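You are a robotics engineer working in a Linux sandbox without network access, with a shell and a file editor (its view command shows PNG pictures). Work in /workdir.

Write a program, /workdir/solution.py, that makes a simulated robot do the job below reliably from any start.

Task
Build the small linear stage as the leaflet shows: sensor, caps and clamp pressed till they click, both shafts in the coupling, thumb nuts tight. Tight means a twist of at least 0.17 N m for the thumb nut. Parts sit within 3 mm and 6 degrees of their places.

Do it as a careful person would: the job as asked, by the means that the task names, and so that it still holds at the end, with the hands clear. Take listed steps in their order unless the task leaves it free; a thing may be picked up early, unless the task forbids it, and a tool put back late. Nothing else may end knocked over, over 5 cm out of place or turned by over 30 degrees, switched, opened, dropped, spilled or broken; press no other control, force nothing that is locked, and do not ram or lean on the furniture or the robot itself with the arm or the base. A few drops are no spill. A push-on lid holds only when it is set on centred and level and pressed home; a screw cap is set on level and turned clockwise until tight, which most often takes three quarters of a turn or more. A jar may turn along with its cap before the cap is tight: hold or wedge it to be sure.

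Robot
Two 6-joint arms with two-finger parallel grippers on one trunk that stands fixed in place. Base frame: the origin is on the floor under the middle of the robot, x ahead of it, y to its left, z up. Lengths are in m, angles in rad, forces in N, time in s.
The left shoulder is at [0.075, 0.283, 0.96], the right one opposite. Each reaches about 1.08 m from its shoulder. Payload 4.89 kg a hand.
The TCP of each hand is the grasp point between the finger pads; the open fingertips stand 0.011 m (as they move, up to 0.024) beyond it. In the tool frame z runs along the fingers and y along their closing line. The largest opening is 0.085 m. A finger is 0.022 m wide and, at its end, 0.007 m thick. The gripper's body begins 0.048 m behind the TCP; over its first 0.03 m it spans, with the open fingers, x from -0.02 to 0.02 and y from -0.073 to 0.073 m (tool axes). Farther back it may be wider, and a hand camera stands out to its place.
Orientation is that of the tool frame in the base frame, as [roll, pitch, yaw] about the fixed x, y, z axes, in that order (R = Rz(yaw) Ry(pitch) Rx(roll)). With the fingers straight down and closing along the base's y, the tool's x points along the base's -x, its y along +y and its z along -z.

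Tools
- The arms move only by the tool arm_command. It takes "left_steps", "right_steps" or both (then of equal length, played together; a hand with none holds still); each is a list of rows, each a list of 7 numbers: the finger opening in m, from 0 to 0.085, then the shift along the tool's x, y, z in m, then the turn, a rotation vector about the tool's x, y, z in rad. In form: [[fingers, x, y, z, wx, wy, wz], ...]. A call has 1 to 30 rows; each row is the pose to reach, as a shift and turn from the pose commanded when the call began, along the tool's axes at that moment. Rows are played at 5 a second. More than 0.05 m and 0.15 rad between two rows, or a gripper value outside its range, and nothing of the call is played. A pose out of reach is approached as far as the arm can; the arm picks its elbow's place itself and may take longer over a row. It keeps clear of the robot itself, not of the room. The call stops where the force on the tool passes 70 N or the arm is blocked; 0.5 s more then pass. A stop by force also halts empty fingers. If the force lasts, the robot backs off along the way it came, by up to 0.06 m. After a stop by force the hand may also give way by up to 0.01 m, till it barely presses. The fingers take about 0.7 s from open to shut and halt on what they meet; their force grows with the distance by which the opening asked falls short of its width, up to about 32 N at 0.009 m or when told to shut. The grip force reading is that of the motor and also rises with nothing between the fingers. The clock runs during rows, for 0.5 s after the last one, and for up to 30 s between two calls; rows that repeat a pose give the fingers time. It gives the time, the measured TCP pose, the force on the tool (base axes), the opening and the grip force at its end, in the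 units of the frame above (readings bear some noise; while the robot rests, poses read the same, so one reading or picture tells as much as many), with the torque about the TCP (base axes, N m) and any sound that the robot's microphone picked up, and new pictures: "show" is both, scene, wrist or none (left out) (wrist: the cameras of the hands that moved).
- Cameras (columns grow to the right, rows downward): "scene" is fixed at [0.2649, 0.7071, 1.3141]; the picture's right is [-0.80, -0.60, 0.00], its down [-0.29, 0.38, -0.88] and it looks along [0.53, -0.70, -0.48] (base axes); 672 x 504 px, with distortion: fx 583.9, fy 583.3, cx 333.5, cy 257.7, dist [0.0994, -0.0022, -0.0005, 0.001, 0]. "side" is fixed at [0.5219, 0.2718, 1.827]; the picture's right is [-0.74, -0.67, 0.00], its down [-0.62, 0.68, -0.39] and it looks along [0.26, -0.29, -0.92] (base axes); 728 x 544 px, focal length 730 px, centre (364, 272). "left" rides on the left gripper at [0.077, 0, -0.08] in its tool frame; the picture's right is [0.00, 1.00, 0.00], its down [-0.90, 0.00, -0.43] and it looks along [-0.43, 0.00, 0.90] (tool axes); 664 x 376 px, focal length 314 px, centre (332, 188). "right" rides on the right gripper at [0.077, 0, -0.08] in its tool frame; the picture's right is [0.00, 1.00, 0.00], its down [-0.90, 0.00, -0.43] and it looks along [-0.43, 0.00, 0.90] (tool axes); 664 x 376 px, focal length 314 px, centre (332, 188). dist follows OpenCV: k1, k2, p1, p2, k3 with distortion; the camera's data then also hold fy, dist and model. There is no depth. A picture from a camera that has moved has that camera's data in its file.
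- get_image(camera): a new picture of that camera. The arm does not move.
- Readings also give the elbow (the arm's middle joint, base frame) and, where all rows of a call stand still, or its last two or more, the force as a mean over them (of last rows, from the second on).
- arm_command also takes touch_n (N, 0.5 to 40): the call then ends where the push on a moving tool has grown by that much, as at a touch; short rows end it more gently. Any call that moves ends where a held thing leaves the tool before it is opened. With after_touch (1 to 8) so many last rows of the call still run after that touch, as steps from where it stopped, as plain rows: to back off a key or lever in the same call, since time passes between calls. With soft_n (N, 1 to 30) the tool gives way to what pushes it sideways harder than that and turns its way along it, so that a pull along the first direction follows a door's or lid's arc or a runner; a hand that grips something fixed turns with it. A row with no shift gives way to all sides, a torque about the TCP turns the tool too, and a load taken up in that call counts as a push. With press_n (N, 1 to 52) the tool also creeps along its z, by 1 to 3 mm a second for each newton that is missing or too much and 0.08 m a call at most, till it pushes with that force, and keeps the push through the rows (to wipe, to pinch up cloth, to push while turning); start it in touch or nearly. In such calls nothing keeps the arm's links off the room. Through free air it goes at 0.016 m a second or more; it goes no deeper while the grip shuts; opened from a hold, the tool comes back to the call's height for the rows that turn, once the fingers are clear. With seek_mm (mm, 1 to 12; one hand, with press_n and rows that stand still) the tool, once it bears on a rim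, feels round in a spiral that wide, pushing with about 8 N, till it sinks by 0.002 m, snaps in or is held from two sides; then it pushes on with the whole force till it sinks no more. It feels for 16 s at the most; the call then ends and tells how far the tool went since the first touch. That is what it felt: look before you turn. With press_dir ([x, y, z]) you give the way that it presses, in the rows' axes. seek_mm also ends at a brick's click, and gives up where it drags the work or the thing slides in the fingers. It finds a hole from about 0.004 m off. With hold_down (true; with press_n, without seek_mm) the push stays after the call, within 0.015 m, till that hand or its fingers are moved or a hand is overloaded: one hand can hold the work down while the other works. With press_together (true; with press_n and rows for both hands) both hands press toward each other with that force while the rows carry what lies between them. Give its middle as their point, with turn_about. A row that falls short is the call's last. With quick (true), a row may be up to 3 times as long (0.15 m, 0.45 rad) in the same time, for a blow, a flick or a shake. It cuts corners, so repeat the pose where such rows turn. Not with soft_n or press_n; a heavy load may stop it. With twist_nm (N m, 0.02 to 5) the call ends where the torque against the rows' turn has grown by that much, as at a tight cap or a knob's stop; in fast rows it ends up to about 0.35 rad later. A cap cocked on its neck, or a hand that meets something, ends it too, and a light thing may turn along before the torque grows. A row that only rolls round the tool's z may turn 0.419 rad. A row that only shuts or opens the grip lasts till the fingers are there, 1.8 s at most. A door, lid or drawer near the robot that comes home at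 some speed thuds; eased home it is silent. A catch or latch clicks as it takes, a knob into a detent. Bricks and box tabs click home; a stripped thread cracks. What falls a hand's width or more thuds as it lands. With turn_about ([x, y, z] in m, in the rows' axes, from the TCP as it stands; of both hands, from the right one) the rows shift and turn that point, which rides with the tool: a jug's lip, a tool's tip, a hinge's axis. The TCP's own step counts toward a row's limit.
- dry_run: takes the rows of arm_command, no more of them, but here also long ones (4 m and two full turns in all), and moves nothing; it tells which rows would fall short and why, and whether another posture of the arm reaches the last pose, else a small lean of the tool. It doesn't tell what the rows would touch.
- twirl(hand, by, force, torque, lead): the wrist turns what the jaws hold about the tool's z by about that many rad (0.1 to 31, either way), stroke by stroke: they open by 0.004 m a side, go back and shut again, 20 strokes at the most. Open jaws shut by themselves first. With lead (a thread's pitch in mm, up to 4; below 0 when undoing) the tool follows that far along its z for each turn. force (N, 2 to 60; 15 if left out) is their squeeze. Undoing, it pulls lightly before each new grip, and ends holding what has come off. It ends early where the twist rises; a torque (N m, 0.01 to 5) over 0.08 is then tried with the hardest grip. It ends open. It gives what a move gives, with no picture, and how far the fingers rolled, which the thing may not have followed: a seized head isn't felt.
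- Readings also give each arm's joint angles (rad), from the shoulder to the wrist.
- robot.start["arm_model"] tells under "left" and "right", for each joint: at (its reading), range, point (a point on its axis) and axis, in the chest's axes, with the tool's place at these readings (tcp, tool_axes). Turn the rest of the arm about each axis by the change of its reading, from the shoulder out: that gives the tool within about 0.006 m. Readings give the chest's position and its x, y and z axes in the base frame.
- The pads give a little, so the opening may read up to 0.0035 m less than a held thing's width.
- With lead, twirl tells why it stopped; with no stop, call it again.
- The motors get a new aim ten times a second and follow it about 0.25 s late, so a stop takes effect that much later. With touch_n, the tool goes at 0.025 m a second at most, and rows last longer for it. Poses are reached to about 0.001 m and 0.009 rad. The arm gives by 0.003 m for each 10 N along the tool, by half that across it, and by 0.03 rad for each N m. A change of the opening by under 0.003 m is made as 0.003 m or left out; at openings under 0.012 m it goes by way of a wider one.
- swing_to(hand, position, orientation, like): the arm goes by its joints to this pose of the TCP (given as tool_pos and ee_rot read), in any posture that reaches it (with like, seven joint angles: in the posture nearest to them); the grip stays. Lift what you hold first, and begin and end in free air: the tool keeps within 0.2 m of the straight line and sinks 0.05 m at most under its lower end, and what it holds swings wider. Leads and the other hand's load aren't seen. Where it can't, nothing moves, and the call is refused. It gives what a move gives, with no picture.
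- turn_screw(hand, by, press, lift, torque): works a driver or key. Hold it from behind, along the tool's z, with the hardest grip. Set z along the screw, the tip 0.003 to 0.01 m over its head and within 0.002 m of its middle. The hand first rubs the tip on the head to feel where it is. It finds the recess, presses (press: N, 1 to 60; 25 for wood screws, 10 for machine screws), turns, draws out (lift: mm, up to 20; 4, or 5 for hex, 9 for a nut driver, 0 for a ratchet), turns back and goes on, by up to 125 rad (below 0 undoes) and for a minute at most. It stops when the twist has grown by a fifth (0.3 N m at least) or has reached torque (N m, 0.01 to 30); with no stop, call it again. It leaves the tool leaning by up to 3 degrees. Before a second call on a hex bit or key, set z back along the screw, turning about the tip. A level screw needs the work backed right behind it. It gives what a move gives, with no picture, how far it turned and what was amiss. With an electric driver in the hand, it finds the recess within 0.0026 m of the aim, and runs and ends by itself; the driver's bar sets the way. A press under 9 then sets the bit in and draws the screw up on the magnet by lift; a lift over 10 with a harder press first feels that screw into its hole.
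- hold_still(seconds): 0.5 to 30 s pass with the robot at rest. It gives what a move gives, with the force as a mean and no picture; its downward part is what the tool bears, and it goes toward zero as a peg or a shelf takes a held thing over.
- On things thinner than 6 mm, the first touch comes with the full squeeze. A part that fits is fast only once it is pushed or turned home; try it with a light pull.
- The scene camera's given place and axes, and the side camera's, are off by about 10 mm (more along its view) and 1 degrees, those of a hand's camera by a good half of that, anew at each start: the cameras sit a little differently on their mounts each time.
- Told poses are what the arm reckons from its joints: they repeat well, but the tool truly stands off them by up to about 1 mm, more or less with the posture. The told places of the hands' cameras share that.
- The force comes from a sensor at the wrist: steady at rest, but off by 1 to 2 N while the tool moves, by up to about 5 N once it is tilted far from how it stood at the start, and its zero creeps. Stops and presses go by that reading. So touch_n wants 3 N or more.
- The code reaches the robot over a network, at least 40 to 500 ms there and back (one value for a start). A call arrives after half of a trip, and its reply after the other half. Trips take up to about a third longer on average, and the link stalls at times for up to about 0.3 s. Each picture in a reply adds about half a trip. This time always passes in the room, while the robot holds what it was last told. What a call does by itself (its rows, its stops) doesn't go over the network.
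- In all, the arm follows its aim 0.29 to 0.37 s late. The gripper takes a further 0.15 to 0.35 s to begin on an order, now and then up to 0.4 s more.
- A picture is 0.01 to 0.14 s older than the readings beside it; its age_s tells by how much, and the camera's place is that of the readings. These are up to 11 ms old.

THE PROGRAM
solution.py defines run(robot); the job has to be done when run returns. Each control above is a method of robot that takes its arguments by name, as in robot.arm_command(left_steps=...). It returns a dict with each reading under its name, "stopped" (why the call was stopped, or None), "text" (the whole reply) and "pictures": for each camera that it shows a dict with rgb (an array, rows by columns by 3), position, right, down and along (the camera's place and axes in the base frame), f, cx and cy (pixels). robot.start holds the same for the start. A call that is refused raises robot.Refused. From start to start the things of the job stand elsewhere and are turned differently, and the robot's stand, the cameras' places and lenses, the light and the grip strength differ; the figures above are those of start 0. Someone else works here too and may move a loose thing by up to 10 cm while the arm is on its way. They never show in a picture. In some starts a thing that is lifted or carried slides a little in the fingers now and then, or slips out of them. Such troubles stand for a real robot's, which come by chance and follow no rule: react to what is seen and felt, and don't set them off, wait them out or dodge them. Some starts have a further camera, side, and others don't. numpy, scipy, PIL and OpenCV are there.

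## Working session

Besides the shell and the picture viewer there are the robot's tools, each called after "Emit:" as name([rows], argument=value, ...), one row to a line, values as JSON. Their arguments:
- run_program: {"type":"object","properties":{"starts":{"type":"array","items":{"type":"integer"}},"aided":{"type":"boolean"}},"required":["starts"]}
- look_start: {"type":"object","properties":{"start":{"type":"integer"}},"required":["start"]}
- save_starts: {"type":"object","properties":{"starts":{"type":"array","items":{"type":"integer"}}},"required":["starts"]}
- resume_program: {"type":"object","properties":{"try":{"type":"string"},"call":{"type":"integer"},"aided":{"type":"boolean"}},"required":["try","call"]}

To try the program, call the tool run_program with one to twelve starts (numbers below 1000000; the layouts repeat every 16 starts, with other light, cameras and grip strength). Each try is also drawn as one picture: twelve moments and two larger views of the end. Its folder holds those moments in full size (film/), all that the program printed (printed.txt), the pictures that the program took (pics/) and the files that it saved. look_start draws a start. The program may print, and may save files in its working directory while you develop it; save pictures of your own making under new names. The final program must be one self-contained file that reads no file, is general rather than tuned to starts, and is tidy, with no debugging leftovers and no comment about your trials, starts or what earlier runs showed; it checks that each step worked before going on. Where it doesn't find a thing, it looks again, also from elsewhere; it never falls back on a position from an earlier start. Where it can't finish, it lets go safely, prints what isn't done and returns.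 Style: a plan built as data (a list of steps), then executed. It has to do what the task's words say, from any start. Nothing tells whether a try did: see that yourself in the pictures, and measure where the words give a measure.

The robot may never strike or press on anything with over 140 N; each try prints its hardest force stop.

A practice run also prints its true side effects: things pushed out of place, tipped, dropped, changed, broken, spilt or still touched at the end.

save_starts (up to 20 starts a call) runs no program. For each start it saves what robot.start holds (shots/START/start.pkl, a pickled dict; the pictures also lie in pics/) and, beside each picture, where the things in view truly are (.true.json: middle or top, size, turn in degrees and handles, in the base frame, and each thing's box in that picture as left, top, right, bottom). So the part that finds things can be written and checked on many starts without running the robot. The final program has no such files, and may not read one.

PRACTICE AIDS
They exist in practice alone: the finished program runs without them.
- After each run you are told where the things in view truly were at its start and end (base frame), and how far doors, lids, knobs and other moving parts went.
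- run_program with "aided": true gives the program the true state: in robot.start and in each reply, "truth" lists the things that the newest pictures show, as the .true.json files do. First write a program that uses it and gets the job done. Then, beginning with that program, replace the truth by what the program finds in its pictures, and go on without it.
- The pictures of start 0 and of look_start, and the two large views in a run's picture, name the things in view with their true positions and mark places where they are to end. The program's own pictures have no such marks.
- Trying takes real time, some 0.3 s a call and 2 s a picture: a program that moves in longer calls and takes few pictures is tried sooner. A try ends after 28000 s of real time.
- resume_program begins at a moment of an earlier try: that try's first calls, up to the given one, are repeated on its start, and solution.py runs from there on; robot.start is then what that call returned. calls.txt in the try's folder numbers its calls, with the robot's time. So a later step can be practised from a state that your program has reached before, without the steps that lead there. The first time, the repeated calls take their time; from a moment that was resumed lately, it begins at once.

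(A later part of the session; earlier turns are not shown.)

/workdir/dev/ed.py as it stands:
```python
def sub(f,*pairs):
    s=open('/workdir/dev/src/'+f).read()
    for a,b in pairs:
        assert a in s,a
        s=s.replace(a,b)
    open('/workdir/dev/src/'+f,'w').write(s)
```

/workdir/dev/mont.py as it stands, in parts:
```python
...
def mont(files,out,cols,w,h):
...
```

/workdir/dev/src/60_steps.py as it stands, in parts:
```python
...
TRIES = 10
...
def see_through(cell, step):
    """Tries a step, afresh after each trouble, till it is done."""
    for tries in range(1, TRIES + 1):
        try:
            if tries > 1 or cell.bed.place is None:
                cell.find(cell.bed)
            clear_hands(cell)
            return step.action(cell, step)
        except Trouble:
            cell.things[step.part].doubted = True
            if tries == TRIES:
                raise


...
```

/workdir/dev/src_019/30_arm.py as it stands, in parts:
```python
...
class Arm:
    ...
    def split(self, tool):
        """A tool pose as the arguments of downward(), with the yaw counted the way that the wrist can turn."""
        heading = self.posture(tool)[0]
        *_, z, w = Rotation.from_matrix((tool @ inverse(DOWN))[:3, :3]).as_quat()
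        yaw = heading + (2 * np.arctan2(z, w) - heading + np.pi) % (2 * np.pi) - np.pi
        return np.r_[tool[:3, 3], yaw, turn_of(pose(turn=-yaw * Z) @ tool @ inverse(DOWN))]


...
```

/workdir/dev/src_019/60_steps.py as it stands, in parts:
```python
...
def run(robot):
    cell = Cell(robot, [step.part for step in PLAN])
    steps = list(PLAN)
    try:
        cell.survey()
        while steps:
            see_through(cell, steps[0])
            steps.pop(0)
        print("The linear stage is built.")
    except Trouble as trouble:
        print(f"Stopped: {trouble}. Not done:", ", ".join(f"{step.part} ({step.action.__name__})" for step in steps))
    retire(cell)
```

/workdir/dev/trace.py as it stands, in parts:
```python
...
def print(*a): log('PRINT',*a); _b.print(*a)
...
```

View /workdir/dev/m1.png

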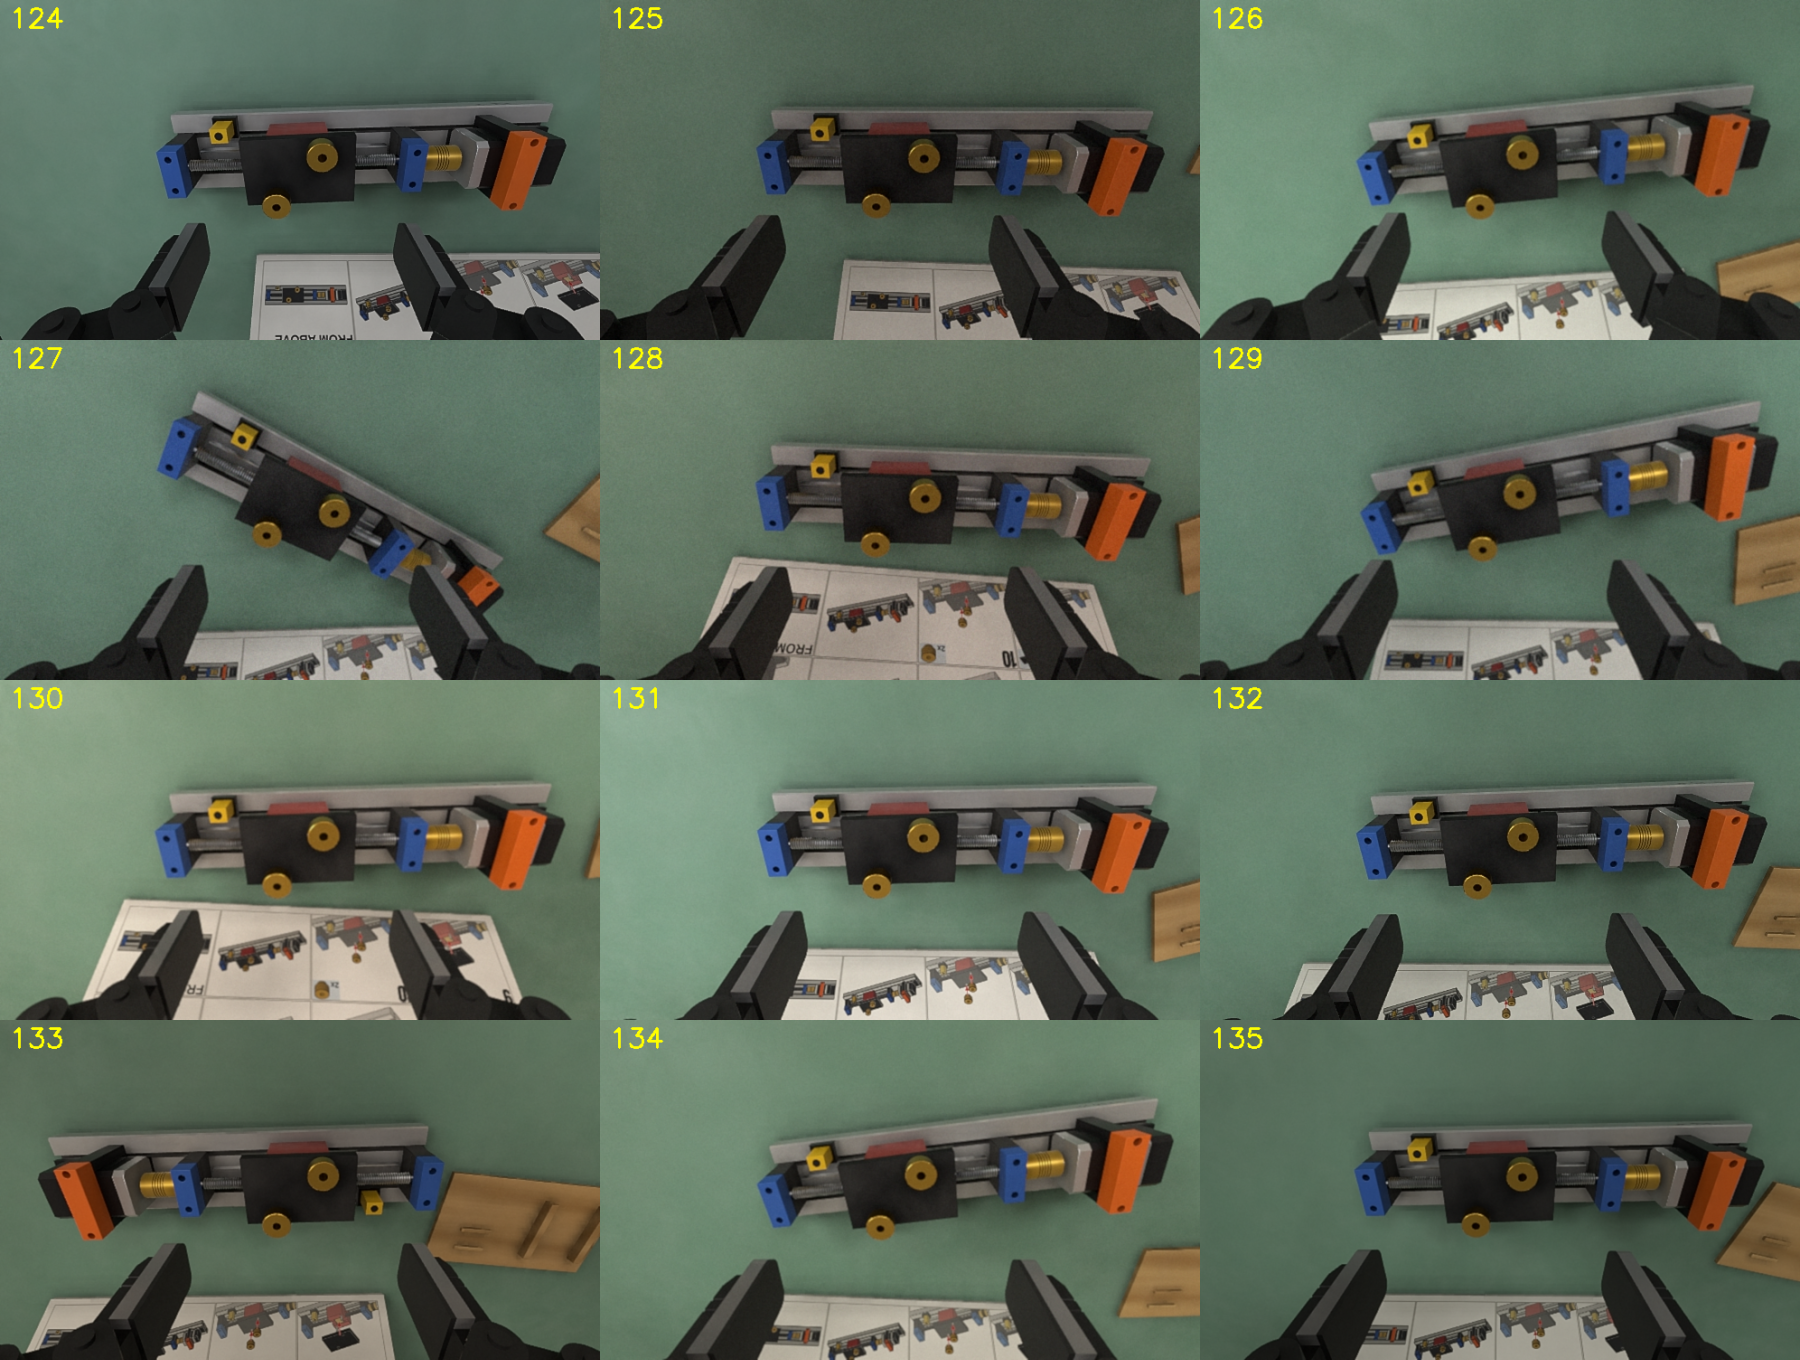

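```bash
cd /workdir && for f in runs/019_start*/log.txt; do echo $(basename $(dirname $f)) $(grep "SEATED carriage" $f | tail -1 | sed 's/pic.*//; s/.*True//') $(grep "SEATED plate" $f | tail -1 | sed 's/pic.*//; s/.*True//') $(grep SEATED $f | tail -1 | sed 's/.*|//' | grep -oE "(carriage|plate|coupling|motor|screw)\[ *[-0-9.]+" | tr -d ' '); done
```

```text
019_start100 0.84 [54.6 0. 20.7] 0.56 [56.2 0. 62.7] carriage[56. screw[56. coupling[-63. motor[-116. plate[57.
019_start101 0.86 [55.3 0. 20.7] 0.51 [54.9 0. 62.7] carriage[55. screw[55. coupling[-65. motor[-117.1 plate[55.
019_start102 0.91 [55. 0. 20.7] 0.58 [55.7 0. 62.7] carriage[56.4 screw[55.3 coupling[-64.5 motor[-115.8 plate[56.3
019_start103 0.87 [54.7 0. 20.7] 0.58 [55.8 0. 62.7] carriage[56. screw[56. coupling[-65. motor[-116. plate[56.
019_start104 0.88 [55.2 0. 20.7] 0.57 [55.3 0. 62.7] carriage[56.1 screw[56.1 coupling[-64.1 motor[-116.2 plate[56.1
019_start105 0.89 [55.2 0. 20.7] 0.51 [55. 0. 62.7] carriage[56. screw[56. coupling[-64. motor[-117. plate[55.
019_start106 0.85 [54.6 0. 20.7] 0.52 [55. 0. 62.7] carriage[55. screw[54. coupling[-65. motor[-116. plate[55.
019_start107 0.88 [54.8 0. 20.7] 0.49 [54.3 0. 62.7] carriage[55. screw[54. coupling[-64. motor[-116. plate[54.
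019_start108 0.91 [55. 0. 20.7] 0.58 [55.3 0. 62.7] carriage[56. screw[55. coupling[-64. motor[-116. plate[56.
019_start109 0.83 [55. 0. 20.7] 0.55 [55.4 0. 62.7] carriage[56. screw[56. coupling[-64. motor[-117. plate[56.
019_start110 0.87 [55. 0. 20.7] 0.53 [54.2 0. 62.7] carriage[54.2 screw[54.2 coupling[-64.3 motor[-116.5 plate[54.2
019_start111 0.79 [55.3 0. 20.7] 0.68 [55.3 0. 62.7] carriage[55.1 screw[54.5 coupling[-64.9 motor[-117.7 plate[55.1
```

```bash
cd /workdir && for f in runs/019_start*/log.txt; do echo $(basename $(dirname $f)) $(grep -oE "'heard': '[a-z, ]*'" $f | sort | uniq -c | tr -d "'" | sed 's/heard://') tight $(grep -c "torque asked" $f); done; grep "torque asked" runs/019_start104/log.txt | cut -c1-330; cat > dev/e1.py <<'E'
exec(open('dev/ed.py').read())
sub('60_steps.py',
('''        except Trouble:
            cell.things[step.part].doubted = True
            if tries == TRIES:
                raise
''','''        except Trouble as trouble:
            cell.things[step.part].doubted = True
            if tries == TRIES:
                raise
            print(f"Trying again: {trouble}.")
'''))
E
python3 dev/e1.py; cat dev/src/*.py > solution.py; python3 -c "import solution; print(len(solution.PLAN))"; md5sum solution.py
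```

```text
019_start100 4 snap tight 4
019_start101 4 snap tight 4
019_start102 4 snap tight 4
019_start103 4 snap tight 4
019_start104 4 snap tight 4
019_start105 4 snap tight 4
019_start106 4 snap tight 4
019_start107 4 snap tight 4
019_start108 4 snap tight 4
019_start109 4 snap tight 4
019_start110 4 snap tight 4
019_start111 4 snap tight 4
      # 278 r {'hand': 'right', 'force': 20, 'by': 31, 'torque': 0.25, 'lead': 1.0} F [0.1, 0.4, -0.3] M [-0.03, -0.03, -0.01] w 0.0328 the twist at the wrist rose to the torque asked for {'fingers rolled': 15.097, 'strokes': 8}
      # 279 r {'hand': 'right', 'force': 20, 'by': 31, 'torque': 0.25, 'lead': 1.0} F [0.1, 0.5, -0.8] M [-0.06, -0.01, -0.03] w 0.0328 the twist at the wrist rose to the torque asked for {'fingers rolled': 0.977, 'strokes': 2}
      # 307 r {'hand': 'right', 'force': 20, 'by': 31, 'torque': 0.25, 'lead': 1.0} F [-0.3, 0.5, -0.7] M [-0.06, -0.06, -0.03] w 0.0328 the twist at the wrist rose to the torque asked for {'fingers rolled': 15.184, 'strokes': 7}
      # 308 r {'hand': 'right', 'force': 20, 'by': 31, 'torque': 0.25, 'lead': 1.0} F [-0.5, 0.9, -0.6] M [-0.1, -0.1, -0.01] w 0.0328 the twist at the wrist rose to the torque asked for {'fingers rolled': 0.977, 'strokes': 2}
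19
8cbdeab91bd1049328a2de103d864130  solution.py
```

Emit:
run_program(starts=[5000,5001,5002,5003,71237,90412,33335,482110,650003,777777,812340,999983])

```text
start 5000: the program ran to its end; ended at 1087 s after 317 calls; force stops 0; side effects: none; picture: runs/022_start5000/film.png
truly, at the start (base frame, m): stage bed middle [0.848, 0.003, 0.778], turned -87.0 degrees; small carriage middle [0.746, 0.021, 0.767], turned 174.0 degrees; lead screw middle [0.943, 0.099, 0.751], turned -97.0 degrees; shaft coupling middle [0.944, 0.311, 0.757], turned 159.0 degrees; stepper motor middle [0.785, 0.328, 0.761], turned -90.0 degrees; stage plate middle [0.972, 0.404, 0.761], turned -119.0 degrees; limit sensor middle [0.709, -0.223, 0.755], turned -17.0 degrees; bearing cap middle [0.924, -0.239, 0.748], turned -128.0 degrees; bearing cap middle [0.769, -0.33, 0.748], turned 113.0 degrees; motor clamp middle [0.736, 0.127, 0.748], turned 173.0 degrees; thumb nut middle [0.855, -0.269, 0.749], turned -80.0 degrees; thumb nut middle [0.92, -0.406, 0.749], turned 179.0 degrees
truly, at the end (base frame, m): stage bed middle [0.848, 0.003, 0.778], turned -87.0 degrees; small carriage middle [0.851, -0.053, 0.787], turned 94.0 degrees; lead screw middle [0.851, -0.05, 0.786], turned -87.0 degrees; shaft coupling middle [0.844, 0.067, 0.785], turned -177.0 degrees; stepper motor middle [0.842, 0.111, 0.786], turned -87.0 degrees; stage plate middle [0.852, -0.053, 0.803], turned -85.0 degrees; limit sensor middle [0.828, -0.12, 0.775], turned -87.0 degrees; bearing cap middle [0.846, 0.039, 0.799], turned -87.0 degrees; bearing cap middle [0.857, -0.156, 0.799], turned 93.0 degrees; motor clamp middle [0.841, 0.113, 0.815], turned -87.0 degrees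; thumb nut middle [0.872, -0.069, 0.817], turned 21.0 degrees; thumb nut middle [0.83, -0.036, 0.817], turned -69.0 degrees
The linear stage is built.

start 5001: the program ran to its end; ended at 1063 s after 320 calls; force stops 0; side effects: none; picture: runs/022_start5001/film.png
truly, at the start (base frame, m): stage bed middle [0.874, -0.179, 0.778], turned -92.0 degrees; small carriage middle [0.932, -0.64, 0.767], turned 76.0 degrees; lead screw middle [0.737, -0.134, 0.751], turned 94.0 degrees; shaft coupling middle [0.938, 0.127, 0.757], turned -173.0 degrees; stepper motor middle [0.738, 0.15, 0.761], turned 104.0 degrees; stage plate middle [0.92, 0.223, 0.761], turned -91.0 degrees; limit sensor middle [0.889, -0.566, 0.755], turned 56.0 degrees; bearing cap middle [0.642, -0.104, 0.748], turned -9.0 degrees; bearing cap middle [0.955, -0.445, 0.748], turned -68.0 degrees; motor clamp middle [0.918, 0.05, 0.748], turned 85.0 degrees; thumb nut middle [0.694, -0.31, 0.749], turned 70.0 degrees; thumb nut middle [0.687, -0.415, 0.749], turned -88.0 degrees
truly, at the end (base frame, m): stage bed middle [0.873, -0.179, 0.778], turned -91.0 degrees; small carriage middle [0.872, -0.234, 0.787], turned 89.0 degrees; lead screw middle [0.872, -0.231, 0.786], turned -92.0 degrees; shaft coupling middle [0.875, -0.115, 0.785], turned 179.0 degrees; stepper motor middle [0.876, -0.07, 0.786], turned -91.0 degrees; stage plate middle [0.872, -0.234, 0.803], turned 89.0 degrees; limit sensor middle [0.843, -0.299, 0.775], turned 89.0 degrees; bearing cap middle [0.869, -0.338, 0.799], turned -92.0 degrees; bearing cap middle [0.874, -0.142, 0.799], turned -91.0 degrees; motor clamp middle [0.876, -0.068, 0.815], turned 89.0 degrees; thumb nut middle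 [0.852, -0.216, 0.817], turned 156.0 degrees; thumb nut middle [0.891, -0.253, 0.817], turned 12.0 degrees
The linear stage is built.

start 5002: the program ran to its end; ended at 503 s after 231 calls; force stops 0; side effects: none; picture: runs/022_start5002/film.png
truly, at the start (base frame, m): stage bed middle [0.885, -0.2, 0.778], turned -90.0 degrees; small carriage middle [0.767, -0.455, 0.767], turned 62.0 degrees; lead screw middle [0.75, -0.258, 0.751], turned -80.0 degrees; shaft coupling middle [0.85, 0.106, 0.757], turned 162.0 degrees; stepper motor middle [0.782, -0.059, 0.761], turned -65.0 degrees; stage plate middle [0.873, 0.2, 0.761], turned -116.0 degrees; limit sensor middle [0.979, -0.458, 0.755], turned 162.0 degrees; bearing cap middle [0.922, -0.493, 0.748], turned -68.0 degrees; bearing cap middle [0.97, -0.302, 0.748], turned -52.0 degrees; motor clamp middle [0.991, 0.13, 0.748], turned -11.0 degrees; thumb nut middle [0.812, -0.342, 0.749], turned 175.0 degrees; thumb nut middle [0.869, -0.639, 0.749], turned 8.0 degrees; parts rest middle [0.853, 0.16, 0.748], turned -116.0 degrees
truly, at the end (base frame, m): stage bed middle [0.885, -0.2, 0.778], turned -90.0 degrees; small carriage middle [0.885, -0.255, 0.787], turned 90.0 degrees; lead screw middle [0.885, -0.252, 0.786], turned -90.0 degrees; shaft coupling middle [0.884, -0.127, 0.781], turned -17.0 degrees; stepper motor middle [0.756, -0.2, 0.761], turned 0.0 degrees; stage plate middle [0.873, 0.2, 0.761], turned -116.0 degrees; limit sensor middle [0.858, -0.321, 0.775], turned -90.0 degrees; bearing cap middle [0.885, -0.359, 0.799], turned -89.0 degrees; bearing cap middle [0.885, -0.163, 0.799], turned -90.0 degrees; motor clamp middle [0.991, 0.13, 0.748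], turned -11.0 degrees; thumb nut middle [0.812, -0.342, 0.749], turned 175.0 degrees; thumb nut middle [0.869, -0.639, 0.749], turned 8.0 degrees
Trying again: the hand cannot bring the motor to its place as it holds it.
Trying again: there is no free place to look from.
Trying again: there is no free place to look from.
Trying again: there is no free place to look from.
Trying again: there is no free place to look from.
Trying again: there is no free place to look from.
Trying again: there is no free place to look from.
Trying again: there is no free place to look from.
Trying again: there is no free place to look from.
Stopped: there is no free place to look from. Not done: motor (slide_on), coupling (true_up), motor (true_up), clamp (click_in), carriage (true_up), plate (set_on), first nut (start_thread), first nut (tighten), plate (true_up), second nut (start_thread), second nut (tighten), plate (true_up), coupling (true_up)

start 5003: the program ran to its end; ended at 1088 s after 317 calls; force stops 0; side effects: none; picture: runs/022_start5003/film.png
truly, at the start (base frame, m): stage bed middle [0.846, -0.091, 0.778], turned -90.0 degrees; small carriage middle [0.827, -0.445, 0.767], turned -124.0 degrees; lead screw middle [0.733, -0.117, 0.751], turned 109.0 degrees; shaft coupling middle [0.855, 0.152, 0.757], turned -170.0 degrees; stepper motor middle [0.709, 0.089, 0.761], turned 57.0 degrees; stage plate middle [0.832, 0.246, 0.761], turned -88.0 degrees; limit sensor middle [0.959, -0.21, 0.755], turned -45.0 degrees; bearing cap middle [0.741, -0.269, 0.748], turned 44.0 degrees; bearing cap middle [0.664, -0.461, 0.748], turned 64.0 degrees; motor clamp middle [0.938, 0.169, 0.748], turned -169.0 degrees; thumb nut middle [0.924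, -0.295, 0.749], turned -145.0 degrees; thumb nut middle [1.07, -0.364, 0.749], turned -98.0 degrees; parts rest middle [0.834, 0.201, 0.748], turned -88.0 degrees
truly, at the end (base frame, m): stage bed middle [0.846, -0.09, 0.778], turned -90.0 degrees; small carriage middle [0.846, -0.146, 0.787], turned -89.0 degrees; lead screw middle [0.847, -0.143, 0.786], turned -90.0 degrees; shaft coupling middle [0.846, -0.026, 0.785], turned -180.0 degrees; stepper motor middle [0.846, 0.018, 0.786], turned -90.0 degrees; stage plate middle [0.846, -0.146, 0.803], turned 91.0 degrees; limit sensor middle [0.82, -0.212, 0.775], turned -90.0 degrees; bearing cap middle [0.847, -0.249, 0.799], turned 90.0 degrees; bearing cap middle [0.846, -0.053, 0.799], turned 90.0 degrees; motor clamp middle [0.846, 0.021, 0.815], turned -90.0 degrees; thumb nut middle [0.826, -0.128, 0.817], turned -56.0 degrees; thumb nut middle [0.867, -0.164, 0.817], turned 15.0 degrees
Trying again: the fingers did not close on the nut as they should.
The linear stage is built.

start 71237: the program ran to its end; ended at 1145 s after 374 calls; force stops 0; side effects: none; picture: runs/022_start71237/film.png
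truly, at the start (base frame, m): stage bed middle [0.831, 0.038, 0.778], turned 92.0 degrees; small carriage middle [0.748, -0.401, 0.767], turned 156.0 degrees; lead screw middle [0.721, -0.055, 0.751], turned -102.0 degrees; shaft coupling middle [0.916, 0.287, 0.757], turned -178.0 degrees; stepper motor middle [0.754, 0.293, 0.761], turned 100.0 degrees; stage plate middle [0.905, 0.384, 0.761], turned -96.0 degrees; limit sensor middle [0.842, -0.265, 0.755], turned -178.0 degrees; bearing cap middle [0.92, -0.219, 0.748], turned 144.0 degrees; bearing cap middle [0.949, -0.152, 0.748], turned 176.0 degrees; motor clamp middle [0.948, 0.127, 0.748], turned -95.0 degrees; thumb nut middle [0.981, -0.363, 0.749], turned -175.0 degrees; thumb nut middle [0.928, -0.289, 0.749], turned 68.0 degrees; parts rest middle [0.901, 0.339, 0.748], turned -96.0 degrees
truly, at the end (base frame, m): stage bed middle [0.831, 0.038, 0.778], turned 92.0 degrees; small carriage middle [0.829, 0.094, 0.787], turned -87.0 degrees; lead screw middle [0.829, 0.09, 0.786], turned 92.0 degrees; shaft coupling middle [0.833, -0.025, 0.785], turned -178.0 degrees; stepper motor middle [0.835, -0.07, 0.786], turned 92.0 degrees; stage plate middle [0.829, 0.093, 0.803], turned 92.0 degrees; limit sensor middle [0.854, 0.16, 0.775], turned -88.0 degrees; bearing cap middle [0.832, 0.001, 0.799], turned 92.0 degrees; bearing cap middle [0.826, 0.197, 0.799], turned 92.0 degrees; motor clamp middle [0.835, -0.073, 0.815], turned -88.0 degrees; thumb nut middle [0.808, 0.111, 0.817], turned -65.0 degrees; thumb nut middle [0.85, 0.077, 0.817], turned -179.0 degrees
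The linear stage is built.

start 90412: the program ran to its end; ended at 1130 s after 369 calls; force stops 0; side effects: none; picture: runs/022_start90412/film.png
truly, at the start (base frame, m): stage bed middle [0.865, -0.152, 0.778], turned -89.0 degrees; small carriage middle [0.897, -0.443, 0.767], turned -171.0 degrees; lead screw middle [0.762, -0.144, 0.751], turned -106.0 degrees; shaft coupling middle [0.902, 0.242, 0.757], turned 171.0 degrees; stepper motor middle [0.721, 0.235, 0.761], turned -80.0 degrees; stage plate middle [0.911, 0.339, 0.761], turned -107.0 degrees; limit sensor middle [0.665, 0.022, 0.755], turned 175.0 degrees; bearing cap middle [0.951, -0.118, 0.748], turned 102.0 degrees; bearing cap middle [0.74, -0.304, 0.748], turned 33.0 degrees; motor clamp middle [0.875, 0.108, 0.748], turned -31.0 degrees; thumb nut middle [0.681, -0.285, 0.749], turned -2.0 degrees; thumb nut middle [0.942, -0.513, 0.749], turned 61.0 degrees; parts rest middle [0.898, 0.296, 0.748], turned -107.0 degrees
truly, at the end (base frame, m): stage bed middle [0.865, -0.152, 0.778], turned -89.0 degrees; small carriage middle [0.866, -0.208, 0.787], turned -88.0 degrees; lead screw middle [0.866, -0.205, 0.786], turned -89.0 degrees; shaft coupling middle [0.864, -0.088, 0.785], turned -179.0 degrees; stepper motor middle [0.863, -0.045, 0.786], turned -89.0 degrees; stage plate middle [0.867, -0.209, 0.803], turned -88.0 degrees; limit sensor middle [0.841, -0.274, 0.775], turned 91.0 degrees; bearing cap middle [0.869, -0.311, 0.799], turned 91.0 degrees; bearing cap middle [0.865, -0.115, 0.799], turned 91.0 degrees; motor clamp middle [0.863, -0.041, 0.815], turned -89.0 degrees; thumb nut middle [0.846, -0.191, 0.817], turned 115.0 degrees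; thumb nut middle [0.887, -0.226, 0.817], turned 158.0 degrees
Trying again: the screw is no longer where it was.
Trying again: the coupling slipped out of the fingers.
Trying again: the plate slipped out of the fingers.
Trying again: the plate slipped out of the fingers.
Trying again: the nut slipped out of the fingers.
The linear stage is built.

start 33335: the program ran to its end; ended at 920 s after 295 calls; force stops 0; side effects: none; picture: runs/022_start33335/film.png
truly, at the start (base frame, m): stage bed middle [0.831, -0.168, 0.778], turned -89.0 degrees; small carriage middle [0.75, -0.442, 0.767], turned 172.0 degrees; lead screw middle [0.69, -0.184, 0.751], turned -96.0 degrees; shaft coupling middle [0.935, 0.09, 0.757], turned 174.0 degrees; stepper motor middle [0.7, 0.001, 0.761], turned -163.0 degrees; stage plate middle [0.939, 0.187, 0.761], turned -104.0 degrees; limit sensor middle [0.936, -0.173, 0.755], turned -157.0 degrees; bearing cap middle [0.84, -0.411, 0.748], turned -60.0 degrees; bearing cap middle [0.866, -0.692, 0.748], turned -111.0 degrees; motor clamp middle [0.738, 0.12, 0.748], turned -2.0 degrees; thumb nut middle [0.909, -0.403, 0.749], turned 156.0 degrees; thumb nut middle [0.876, -0.634, 0.749], turned -90.0 degrees; parts rest middle [0.928, 0.143, 0.748], turned -104.0 degrees
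truly, at the end (base frame, m): stage bed middle [0.831, -0.168, 0.778], turned -89.0 degrees; small carriage middle [0.832, -0.222, 0.787], turned -88.0 degrees; lead screw middle [0.832, -0.219, 0.786], turned -89.0 degrees; shaft coupling middle [0.829, -0.103, 0.785], turned -179.0 degrees; stepper motor middle [0.828, -0.059, 0.786], turned -88.0 degrees; stage plate middle [0.833, -0.223, 0.803], turned -88.0 degrees; limit sensor middle [0.807, -0.289, 0.775], turned -88.0 degrees; bearing cap middle [0.83, -0.131, 0.799], turned -89.0 degrees; bearing cap middle [0.835, -0.327, 0.799], turned -89.0 degrees; motor clamp middle [0.828, -0.057, 0.815], turned -89.0 degrees; thumb nut middle [0.812, -0.205, 0.817], turned -111.0 degrees; thumb nut middle [0.853, -0.24, 0.817], turned 18.0 degrees
The linear stage is built.

start 482110: the program ran to its end; ended at 1032 s after 323 calls; force stops 0; side effects: none; picture: runs/022_start482110/film.png
truly, at the start (base frame, m): stage bed middle [0.806, -0.201, 0.778], turned -85.0 degrees; small carriage middle [0.898, -0.531, 0.767], turned 154.0 degrees; lead screw middle [0.709, -0.241, 0.751], turned -95.0 degrees; shaft coupling middle [1.023, 0.088, 0.757], turned -150.0 degrees; stepper motor middle [0.628, -0.305, 0.761], turned 112.0 degrees; stage plate middle [0.969, 0.168, 0.761], turned -68.0 degrees; limit sensor middle [0.901, -0.348, 0.755], turned 99.0 degrees; bearing cap middle [0.794, -0.533, 0.748], turned 138.0 degrees; bearing cap middle [0.938, -0.389, 0.748], turned -124.0 degrees; motor clamp middle [0.799, 0.202, 0.748], turned -33.0 degrees; thumb nut middle [0.977, -0.492, 0.749], turned 124.0 degrees; thumb nut middle [0.698, -0.436, 0.749], turned 141.0 degrees
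truly, at the end (base frame, m): stage bed middle [0.806, -0.201, 0.778], turned -85.0 degrees; small carriage middle [0.811, -0.256, 0.787], turned 96.0 degrees; lead screw middle [0.811, -0.253, 0.786], turned -85.0 degrees; shaft coupling middle [0.801, -0.137, 0.785], turned -175.0 degrees; stepper motor middle [0.797, -0.094, 0.786], turned -85.0 degrees; stage plate middle [0.811, -0.255, 0.803], turned -84.0 degrees; limit sensor middle [0.791, -0.324, 0.775], turned 96.0 degrees; bearing cap middle [0.803, -0.164, 0.799], turned 95.0 degrees; bearing cap middle [0.821, -0.359, 0.799], turned -85.0 degrees; motor clamp middle [0.796, -0.09, 0.815], turned -85.0 degrees; thumb nut middle [0.833, -0.272, 0.817], turned -129.0 degrees; thumb nut middle [0.79, -0.24, 0.817], turned -121.0 degrees
The linear stage is built.

start 650003: the program ran to its end; ended at 991 s after 271 calls; force stops 0; side effects: none; picture: runs/022_start650003/film.png
truly, at the start (base frame, m): stage bed middle [0.817, 0.014, 0.778], turned -89.0 degrees; small carriage middle [0.665, -0.047, 0.767], turned -151.0 degrees; lead screw middle [0.672, 0.118, 0.751], turned 121.0 degrees; shaft coupling middle [0.954, 0.308, 0.757], turned -151.0 degrees; stepper motor middle [0.722, 0.295, 0.761], turned -154.0 degrees; stage plate middle [0.902, 0.39, 0.761], turned -69.0 degrees; limit sensor middle [0.755, -0.281, 0.755], turned 130.0 degrees; bearing cap middle [0.671, -0.17, 0.748], turned 97.0 degrees; bearing cap middle [0.799, -0.317, 0.748], turned 85.0 degrees; motor clamp middle [0.918, -0.098, 0.748], turned 145.0 degrees; thumb nut middle [0.86, -0.356, 0.749], turned -44.0 degrees; thumb nut middle [0.796, -0.241, 0.749], turned 176.0 degrees;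 parts rest middle [0.917, 0.347, 0.748], turned -69.0 degrees
truly, at the end (base frame, m): stage bed middle [0.817, 0.014, 0.778], turned -89.0 degrees; small carriage middle [0.818, -0.041, 0.787], turned -88.0 degrees; lead screw middle [0.818, -0.038, 0.786], turned -89.0 degrees; shaft coupling middle [0.816, 0.078, 0.785], turned -179.0 degrees; stepper motor middle [0.816, 0.122, 0.786], turned -89.0 degrees; stage plate middle [0.818, -0.04, 0.803], turned -88.0 degrees; limit sensor middle [0.792, -0.108, 0.775], turned 91.0 degrees; bearing cap middle [0.816, 0.051, 0.799], turned 91.0 degrees; bearing cap middle [0.82, -0.145, 0.799], turned 91.0 degrees; motor clamp middle [0.815, 0.125, 0.815], turned 91.0 degrees; thumb nut middle [0.838, -0.058, 0.817], turned 52.0 degrees; thumb nut middle [0.797, -0.024, 0.817], turned -87.0 degrees
The linear stage is built.

start 777777: the program ran to its end; ended at 1087 s after 300 calls; force stops 0; side effects: none; picture: runs/022_start777777/film.png
truly, at the start (base frame, m): stage bed middle [0.817, 0.039, 0.778], turned -79.0 degrees; small carriage middle [0.747, -0.19, 0.767], turned 23.0 degrees; lead screw middle [0.674, 0.23, 0.751], turned -86.0 degrees; shaft coupling middle [0.938, 0.306, 0.757], turned -155.0 degrees; stepper motor middle [0.767, 0.318, 0.761], turned -102.0 degrees; stage plate middle [0.891, 0.39, 0.761], turned -73.0 degrees; limit sensor middle [0.888, -0.362, 0.755], turned -163.0 degrees; bearing cap middle [0.952, -0.191, 0.748], turned 31.0 degrees; bearing cap middle [0.801, -0.352, 0.748], turned 125.0 degrees; motor clamp middle [0.957, 0.028, 0.748], turned -69.0 degrees; thumb nut middle [0.757, -0.296, 0.749], turned 139.0 degrees; thumb nut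 middle [0.698, -0.071, 0.749], turned 116.0 degrees
truly, at the end (base frame, m): stage bed middle [0.817, 0.039, 0.778], turned -79.0 degrees; small carriage middle [0.827, -0.015, 0.787], turned 101.0 degrees; lead screw middle [0.827, -0.012, 0.786], turned -79.0 degrees; shaft coupling middle [0.806, 0.102, 0.785], turned -171.0 degrees; stepper motor middle [0.798, 0.145, 0.786], turned -79.0 degrees; stage plate middle [0.827, -0.015, 0.803], turned -79.0 degrees; limit sensor middle [0.813, -0.085, 0.775], turned -79.0 degrees; bearing cap middle [0.81, 0.076, 0.799], turned 101.0 degrees; bearing cap middle [0.847, -0.117, 0.799], turned 101.0 degrees; motor clamp middle [0.797, 0.148, 0.815], turned 101.0 degrees; thumb nut middle [0.851, -0.029, 0.817], turned -135.0 degrees; thumb nut middle [0.804, -0.001, 0.817], turned -156.0 degrees
The linear stage is built.

start 812340: the program ran to its end; ended at 973 s after 314 calls; force stops 0; side effects: none; picture: runs/022_start812340/film.png
truly, at the start (base frame, m): stage bed middle [0.813, -0.058, 0.778], turned -88.0 degrees; small carriage middle [0.661, -0.487, 0.767], turned -63.0 degrees; lead screw middle [0.677, 0.03, 0.751], turned -112.0 degrees; shaft coupling middle [0.94, 0.22, 0.757], turned -175.0 degrees; stepper motor middle [0.717, 0.206, 0.761], turned 176.0 degrees; stage plate middle [0.925, 0.316, 0.761], turned -93.0 degrees; limit sensor middle [0.729, -0.215, 0.755], turned 80.0 degrees; bearing cap middle [0.938, -0.236, 0.748], turned 65.0 degrees; bearing cap middle [1.093, -0.406, 0.748], turned 90.0 degrees; motor clamp middle [0.94, 0.063, 0.748], turned 55.0 degrees; thumb nut middle [0.956, -0.309, 0.749], turned 14.0 degrees; thumb nut middle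 [0.686, -0.191, 0.749], turned -164.0 degrees
truly, at the end (base frame, m): stage bed middle [0.814, -0.058, 0.778], turned -88.0 degrees; small carriage middle [0.816, -0.112, 0.787], turned -87.0 degrees; lead screw middle [0.816, -0.109, 0.786], turned -88.0 degrees; shaft coupling middle [0.811, 0.007, 0.785], turned -178.0 degrees; stepper motor middle [0.81, 0.052, 0.786], turned -88.0 degrees; stage plate middle [0.815, -0.112, 0.803], turned -87.0 degrees; limit sensor middle [0.791, -0.18, 0.775], turned 92.0 degrees; bearing cap middle [0.82, -0.217, 0.799], turned 92.0 degrees; bearing cap middle [0.812, -0.021, 0.799], turned -88.0 degrees; motor clamp middle [0.81, 0.053, 0.815], turned 92.0 degrees; thumb nut middle [0.837, -0.129, 0.817], turned 112.0 degrees; thumb nut middle [0.795, -0.095, 0.817], turned -69.0 degrees
The linear stage is built.

start 999983: the program ran to its end; ended at 1067 s after 350 calls; force stops 0; side effects: none; picture: runs/022_start999983/film.png
truly, at the start (base frame, m): stage bed middle [0.865, 0.027, 0.778], turned -119.0 degrees; small carriage middle [0.844, -0.374, 0.767], turned -85.0 degrees; lead screw middle [0.66, -0.114, 0.751], turned 91.0 degrees; shaft coupling middle [0.851, 0.297, 0.757], turned 162.0 degrees; stepper motor middle [0.696, 0.332, 0.761], turned 164.0 degrees; stage plate middle [0.875, 0.391, 0.761], turned -116.0 degrees; limit sensor middle [0.98, -0.31, 0.755], turned -30.0 degrees; bearing cap middle [0.848, -0.473, 0.748], turned 152.0 degrees; bearing cap middle [1.041, -0.413, 0.748], turned 101.0 degrees; motor clamp middle [0.659, 0.126, 0.748], turned -157.0 degrees; thumb nut middle [0.899, -0.235, 0.749], turned 111.0 degrees; thumb nut middle [0.912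, -0.329, 0.749], turned -107.0 degrees; parts rest middle [0.855, 0.351, 0.748], turned -116.0 degrees
truly, at the end (base frame, m): stage bed middle [0.834, 0.028, 0.778], turned -119.0 degrees; small carriage middle [0.807, -0.021, 0.787], turned -119.0 degrees; lead screw middle [0.809, -0.018, 0.786], turned -119.0 degrees; shaft coupling middle [0.866, 0.085, 0.785], turned 151.0 degrees; stepper motor middle [0.887, 0.123, 0.786], turned -119.0 degrees; stage plate middle [0.807, -0.021, 0.803], turned -119.0 degrees; limit sensor middle [0.752, -0.065, 0.775], turned 61.0 degrees; bearing cap middle [0.852, 0.06, 0.799], turned 61.0 degrees; bearing cap middle [0.757, -0.111, 0.799], turned 61.0 degrees; motor clamp middle [0.888, 0.125, 0.815], turned -119.0 degrees; thumb nut middle [0.798, 0.005, 0.817], turned -156.0 degrees; thumb nut middle [0.816, -0.046, 0.817], turned -2.0 degrees
Trying again: the cap slipped out of the fingers.
The linear stage is built.
```

```bash
cd /workdir; ls runs/022_start5002/pics/*.png | xargs -n1 basename | tr '\n' ' '; cat > dev/pm.py <<'E'
import sys,glob,cv2,numpy as np
sys.path.insert(0,'dev'); from mont import mont
F=sorted(glob.glob(f'runs/{sys.argv[1]}/pics/*.png'))[int(sys.argv[2]):int(sys.argv[3]) or None]; ims=[]
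for f in F:
    im=cv2.imread(f); cv2.putText(im,f.split('/')[-1],(10,30),0,1,(0,255,255),2); ims.append(im)
mont(ims,'dev/m1.png',3,664,376)
E
python3 dev/pm.py 022_start5002 -15 0; grep -c get_image runs/022_start5002/calls.txt; tail -62 runs/022_start5002/calls.txt | awk '{printf "%s:%s:%s ",$1,$2,substr($4,1,3)}'
```

```text
000_left.png 000_right.png 000_scene.png 000_side.png 001_right.png 002_left.png 006_right.png 008_right.png 011_right.png 013_right.png 017_left.png 020_left.png 022_left.png 026_right.png 029_right.png 037_right.png 039_right.png 048_right.png 051_right.png 059_right.png 061_right.png 065_right.png 068_right.png 071_right.png 073_right.png 081_right.png 083_right.png 087_right.png 090_right.png 092_right.png 095_right.png 102_right.png 108_right.png 111_right.png 118_right.png 120_right.png 128_right.png 130_right.png 137_right.png 139_right.png 149_left.png 151_left.png 158_left.png 166_right.png 168_right.png 175_right.png 177_right.png 181_right.png 185_right.png 187_right.png 190_left.png 197_left.png 199_left.png 209_left.png 211_left.png 217_left.png 222_left.png 228_left.png 235_left.png 240_left.png 242_left.png 245_left.png 247_left.png 249_left.png 251_left.png 253_left.png 255_left.png 257_left.png 259_left.png 262_left.png 66
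170:368.8:arm 171:370.2:arm 172:373.1:arm 173:374.7:arm 174:376.3:arm 175:378.8:arm 176:382.2:arm 177:382.3:get 178:383.7:arm 179:383.8:get 180:385.2:arm 181:391.6:arm 182:393.9:arm 183:397.6:arm 184:397.6:get 185:399.1:arm 186:405.7:arm 187:407.6:arm 188:411.3:arm 189:411.4:get 190:412.8:arm 191:419.8:arm 192:421.3:arm 193:425.0:arm 194:425.1:get 195:426.5:arm 196:429.7:arm 197:431.8:arm 198:438.5:arm 199:442.2:arm 200:442.3:get 201:443.8:arm 202:450.7:arm 203:452.0:arm 204:455.7:arm 205:455.8:get 206:460.4:arm 207:460.5:get 208:463.4:arm 209:463.5:get 210:466.3:arm 211:466.4:get 212:469.3:arm 213:469.4:get 214:472.3:arm 215:472.4:get 216:475.4:arm 217:475.5:get 218:478.5:arm 219:478.6:get 220:481.6:arm 221:481.6:get 222:484.6:arm 223:484.7:get 224:488.5:arm 225:488.6:get 226:490.0:arm 227:492.8:arm 228:494.1:arm 229:495.6:arm 230:497.5:arm 231:503.2:arm 
```

View /workdir/dev/m1.png

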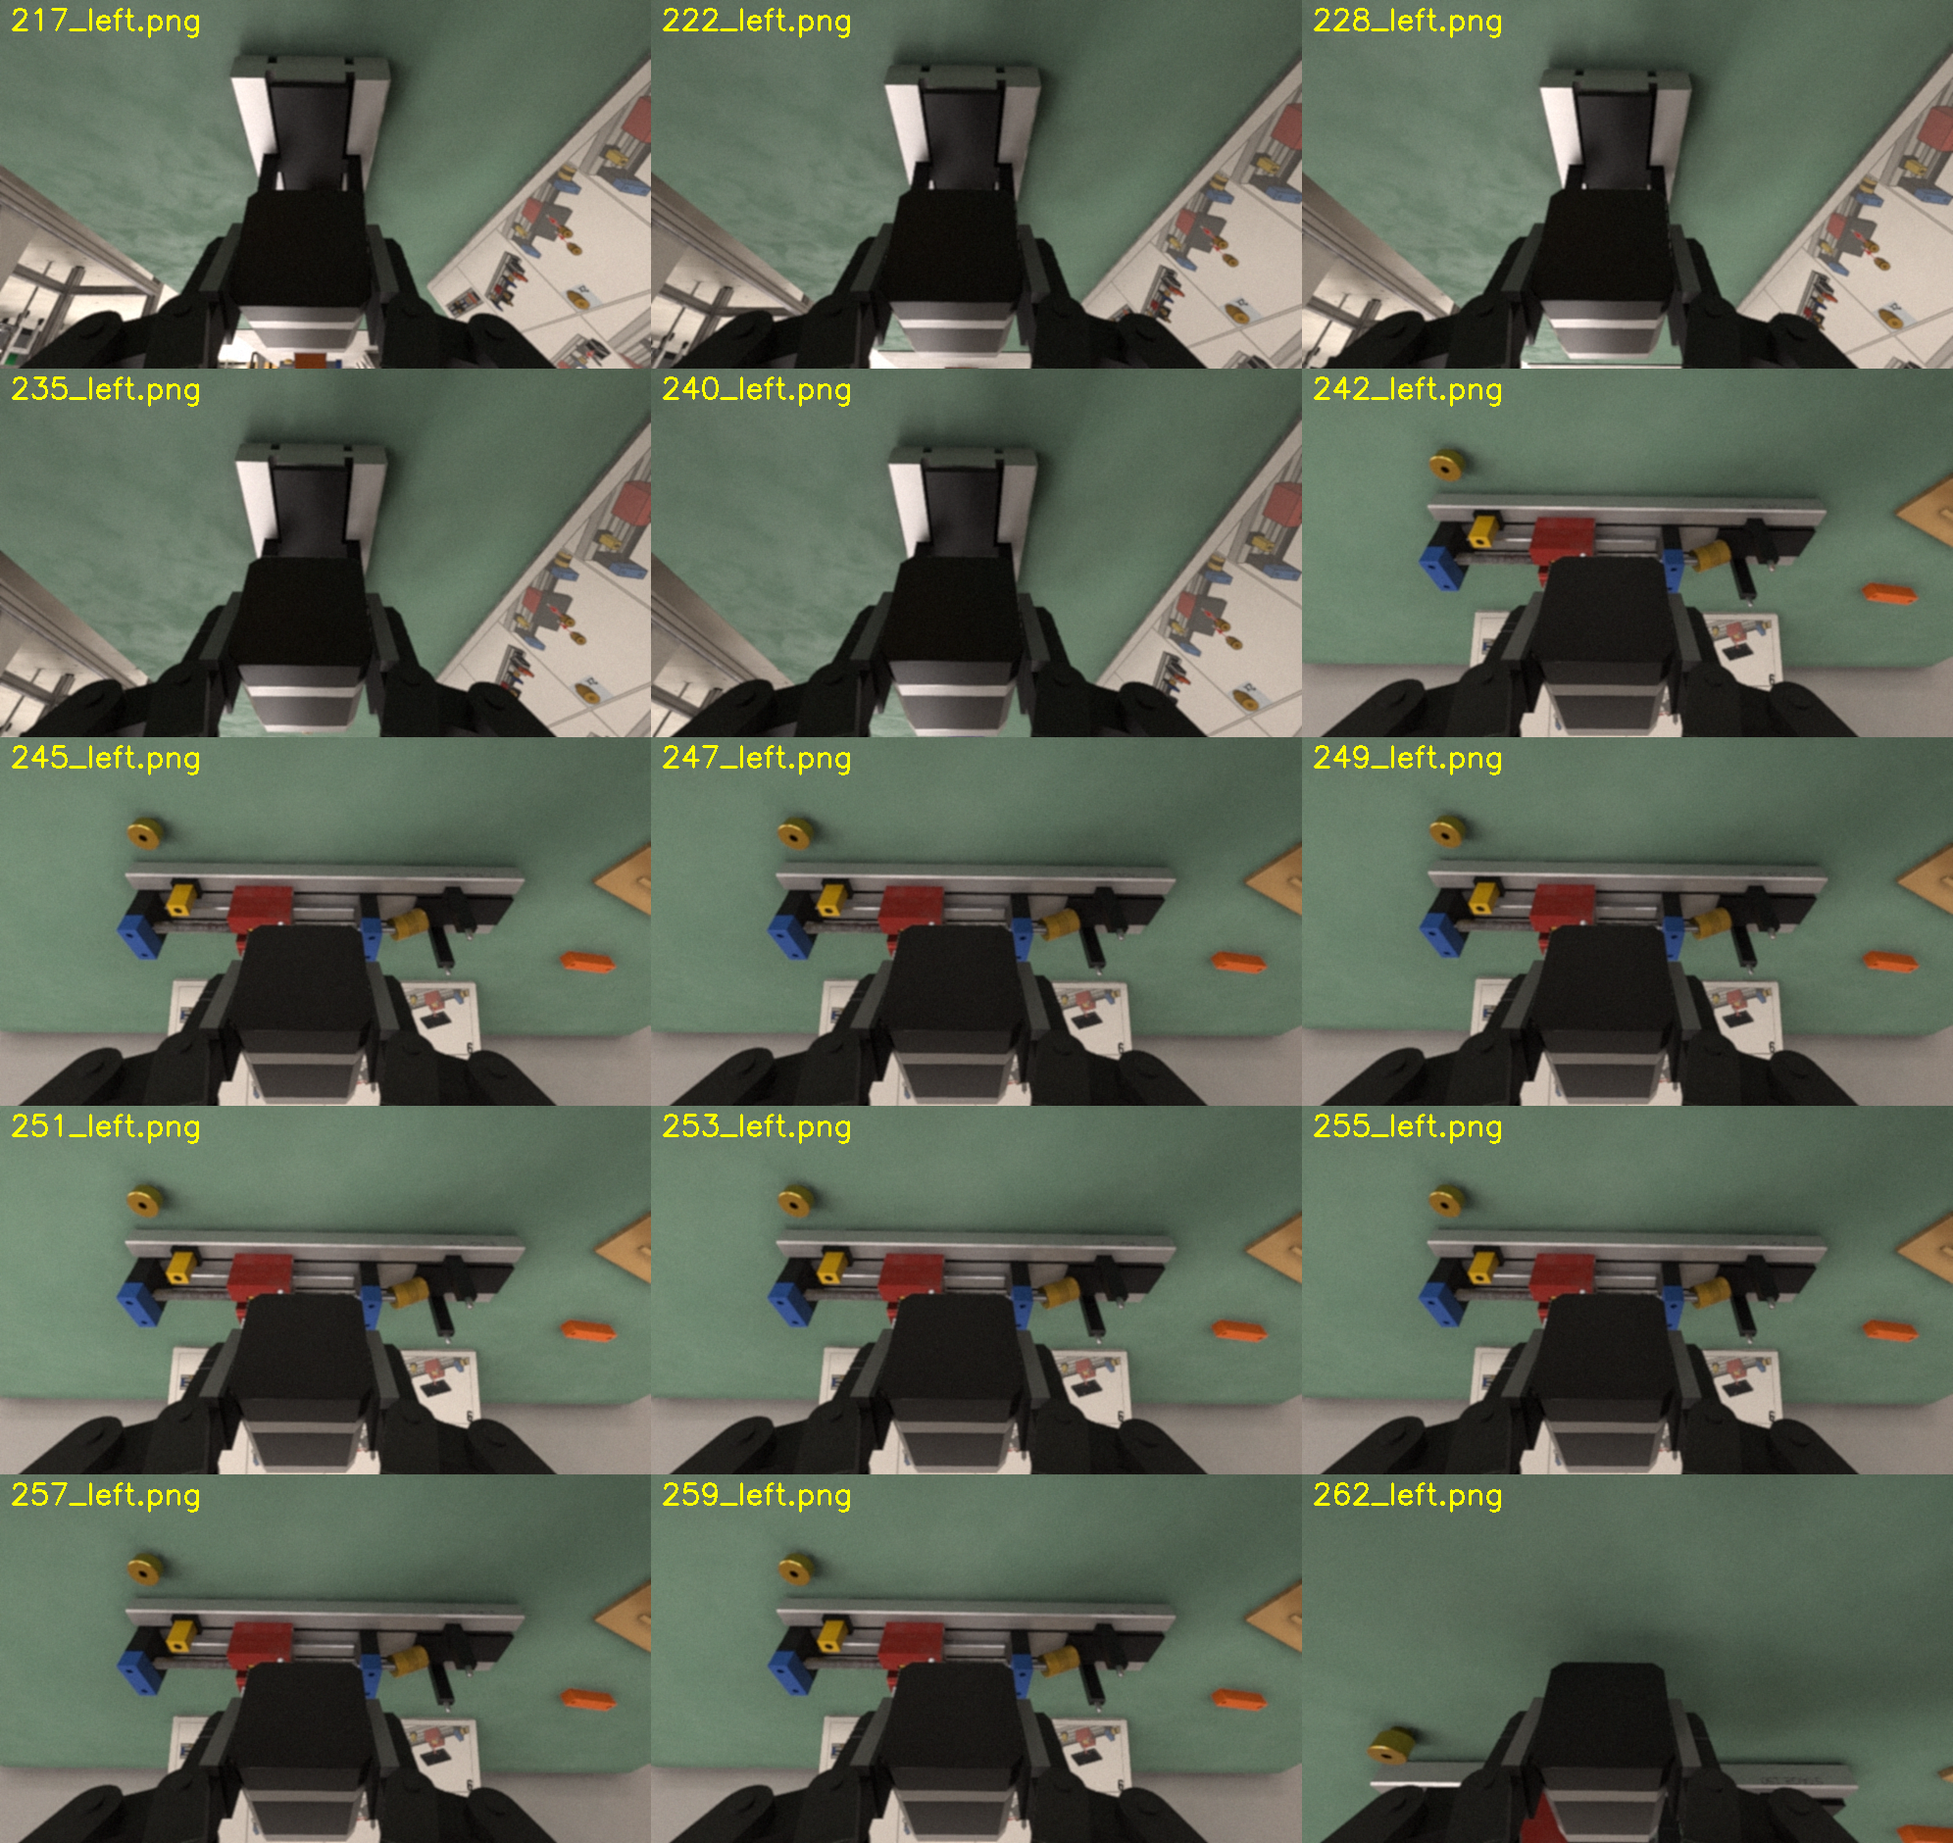

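```bash
cd /workdir && sed -i 's/3,664,376/3,560,317/' dev/pm.py && python3 dev/pm.py 022_start5002 -24 -15; sed -n 135,170p runs/022_start5002/calls.txt | awk '{printf "%s:%s:%s ",$1,$2,substr($4,1,3)}'
```

```text
135:290.9:arm 136:296.7:arm 137:301.4:arm 138:301.4:get 139:306.2:arm 140:306.2:get 141:307.4:arm 142:310.5:arm 143:311.8:arm 144:313.9:arm 145:317.6:arm 146:317.7:get 147:320.2:arm 148:320.3:get 149:321.9:arm 150:322.9:arm 151:327.8:arm 152:327.9:get 153:329.7:arm 154:331.2:arm 155:331.3:get 156:336.2:arm 157:336.3:get 158:342.1:arm 159:347.2:arm 160:347.3:get 161:348.5:arm 162:351.6:arm 163:353.7:arm 164:355.8:arm 165:358.9:arm 166:359.0:get 167:360.6:arm 168:360.7:get 169:362.1:arm 170:368.8:arm 
```

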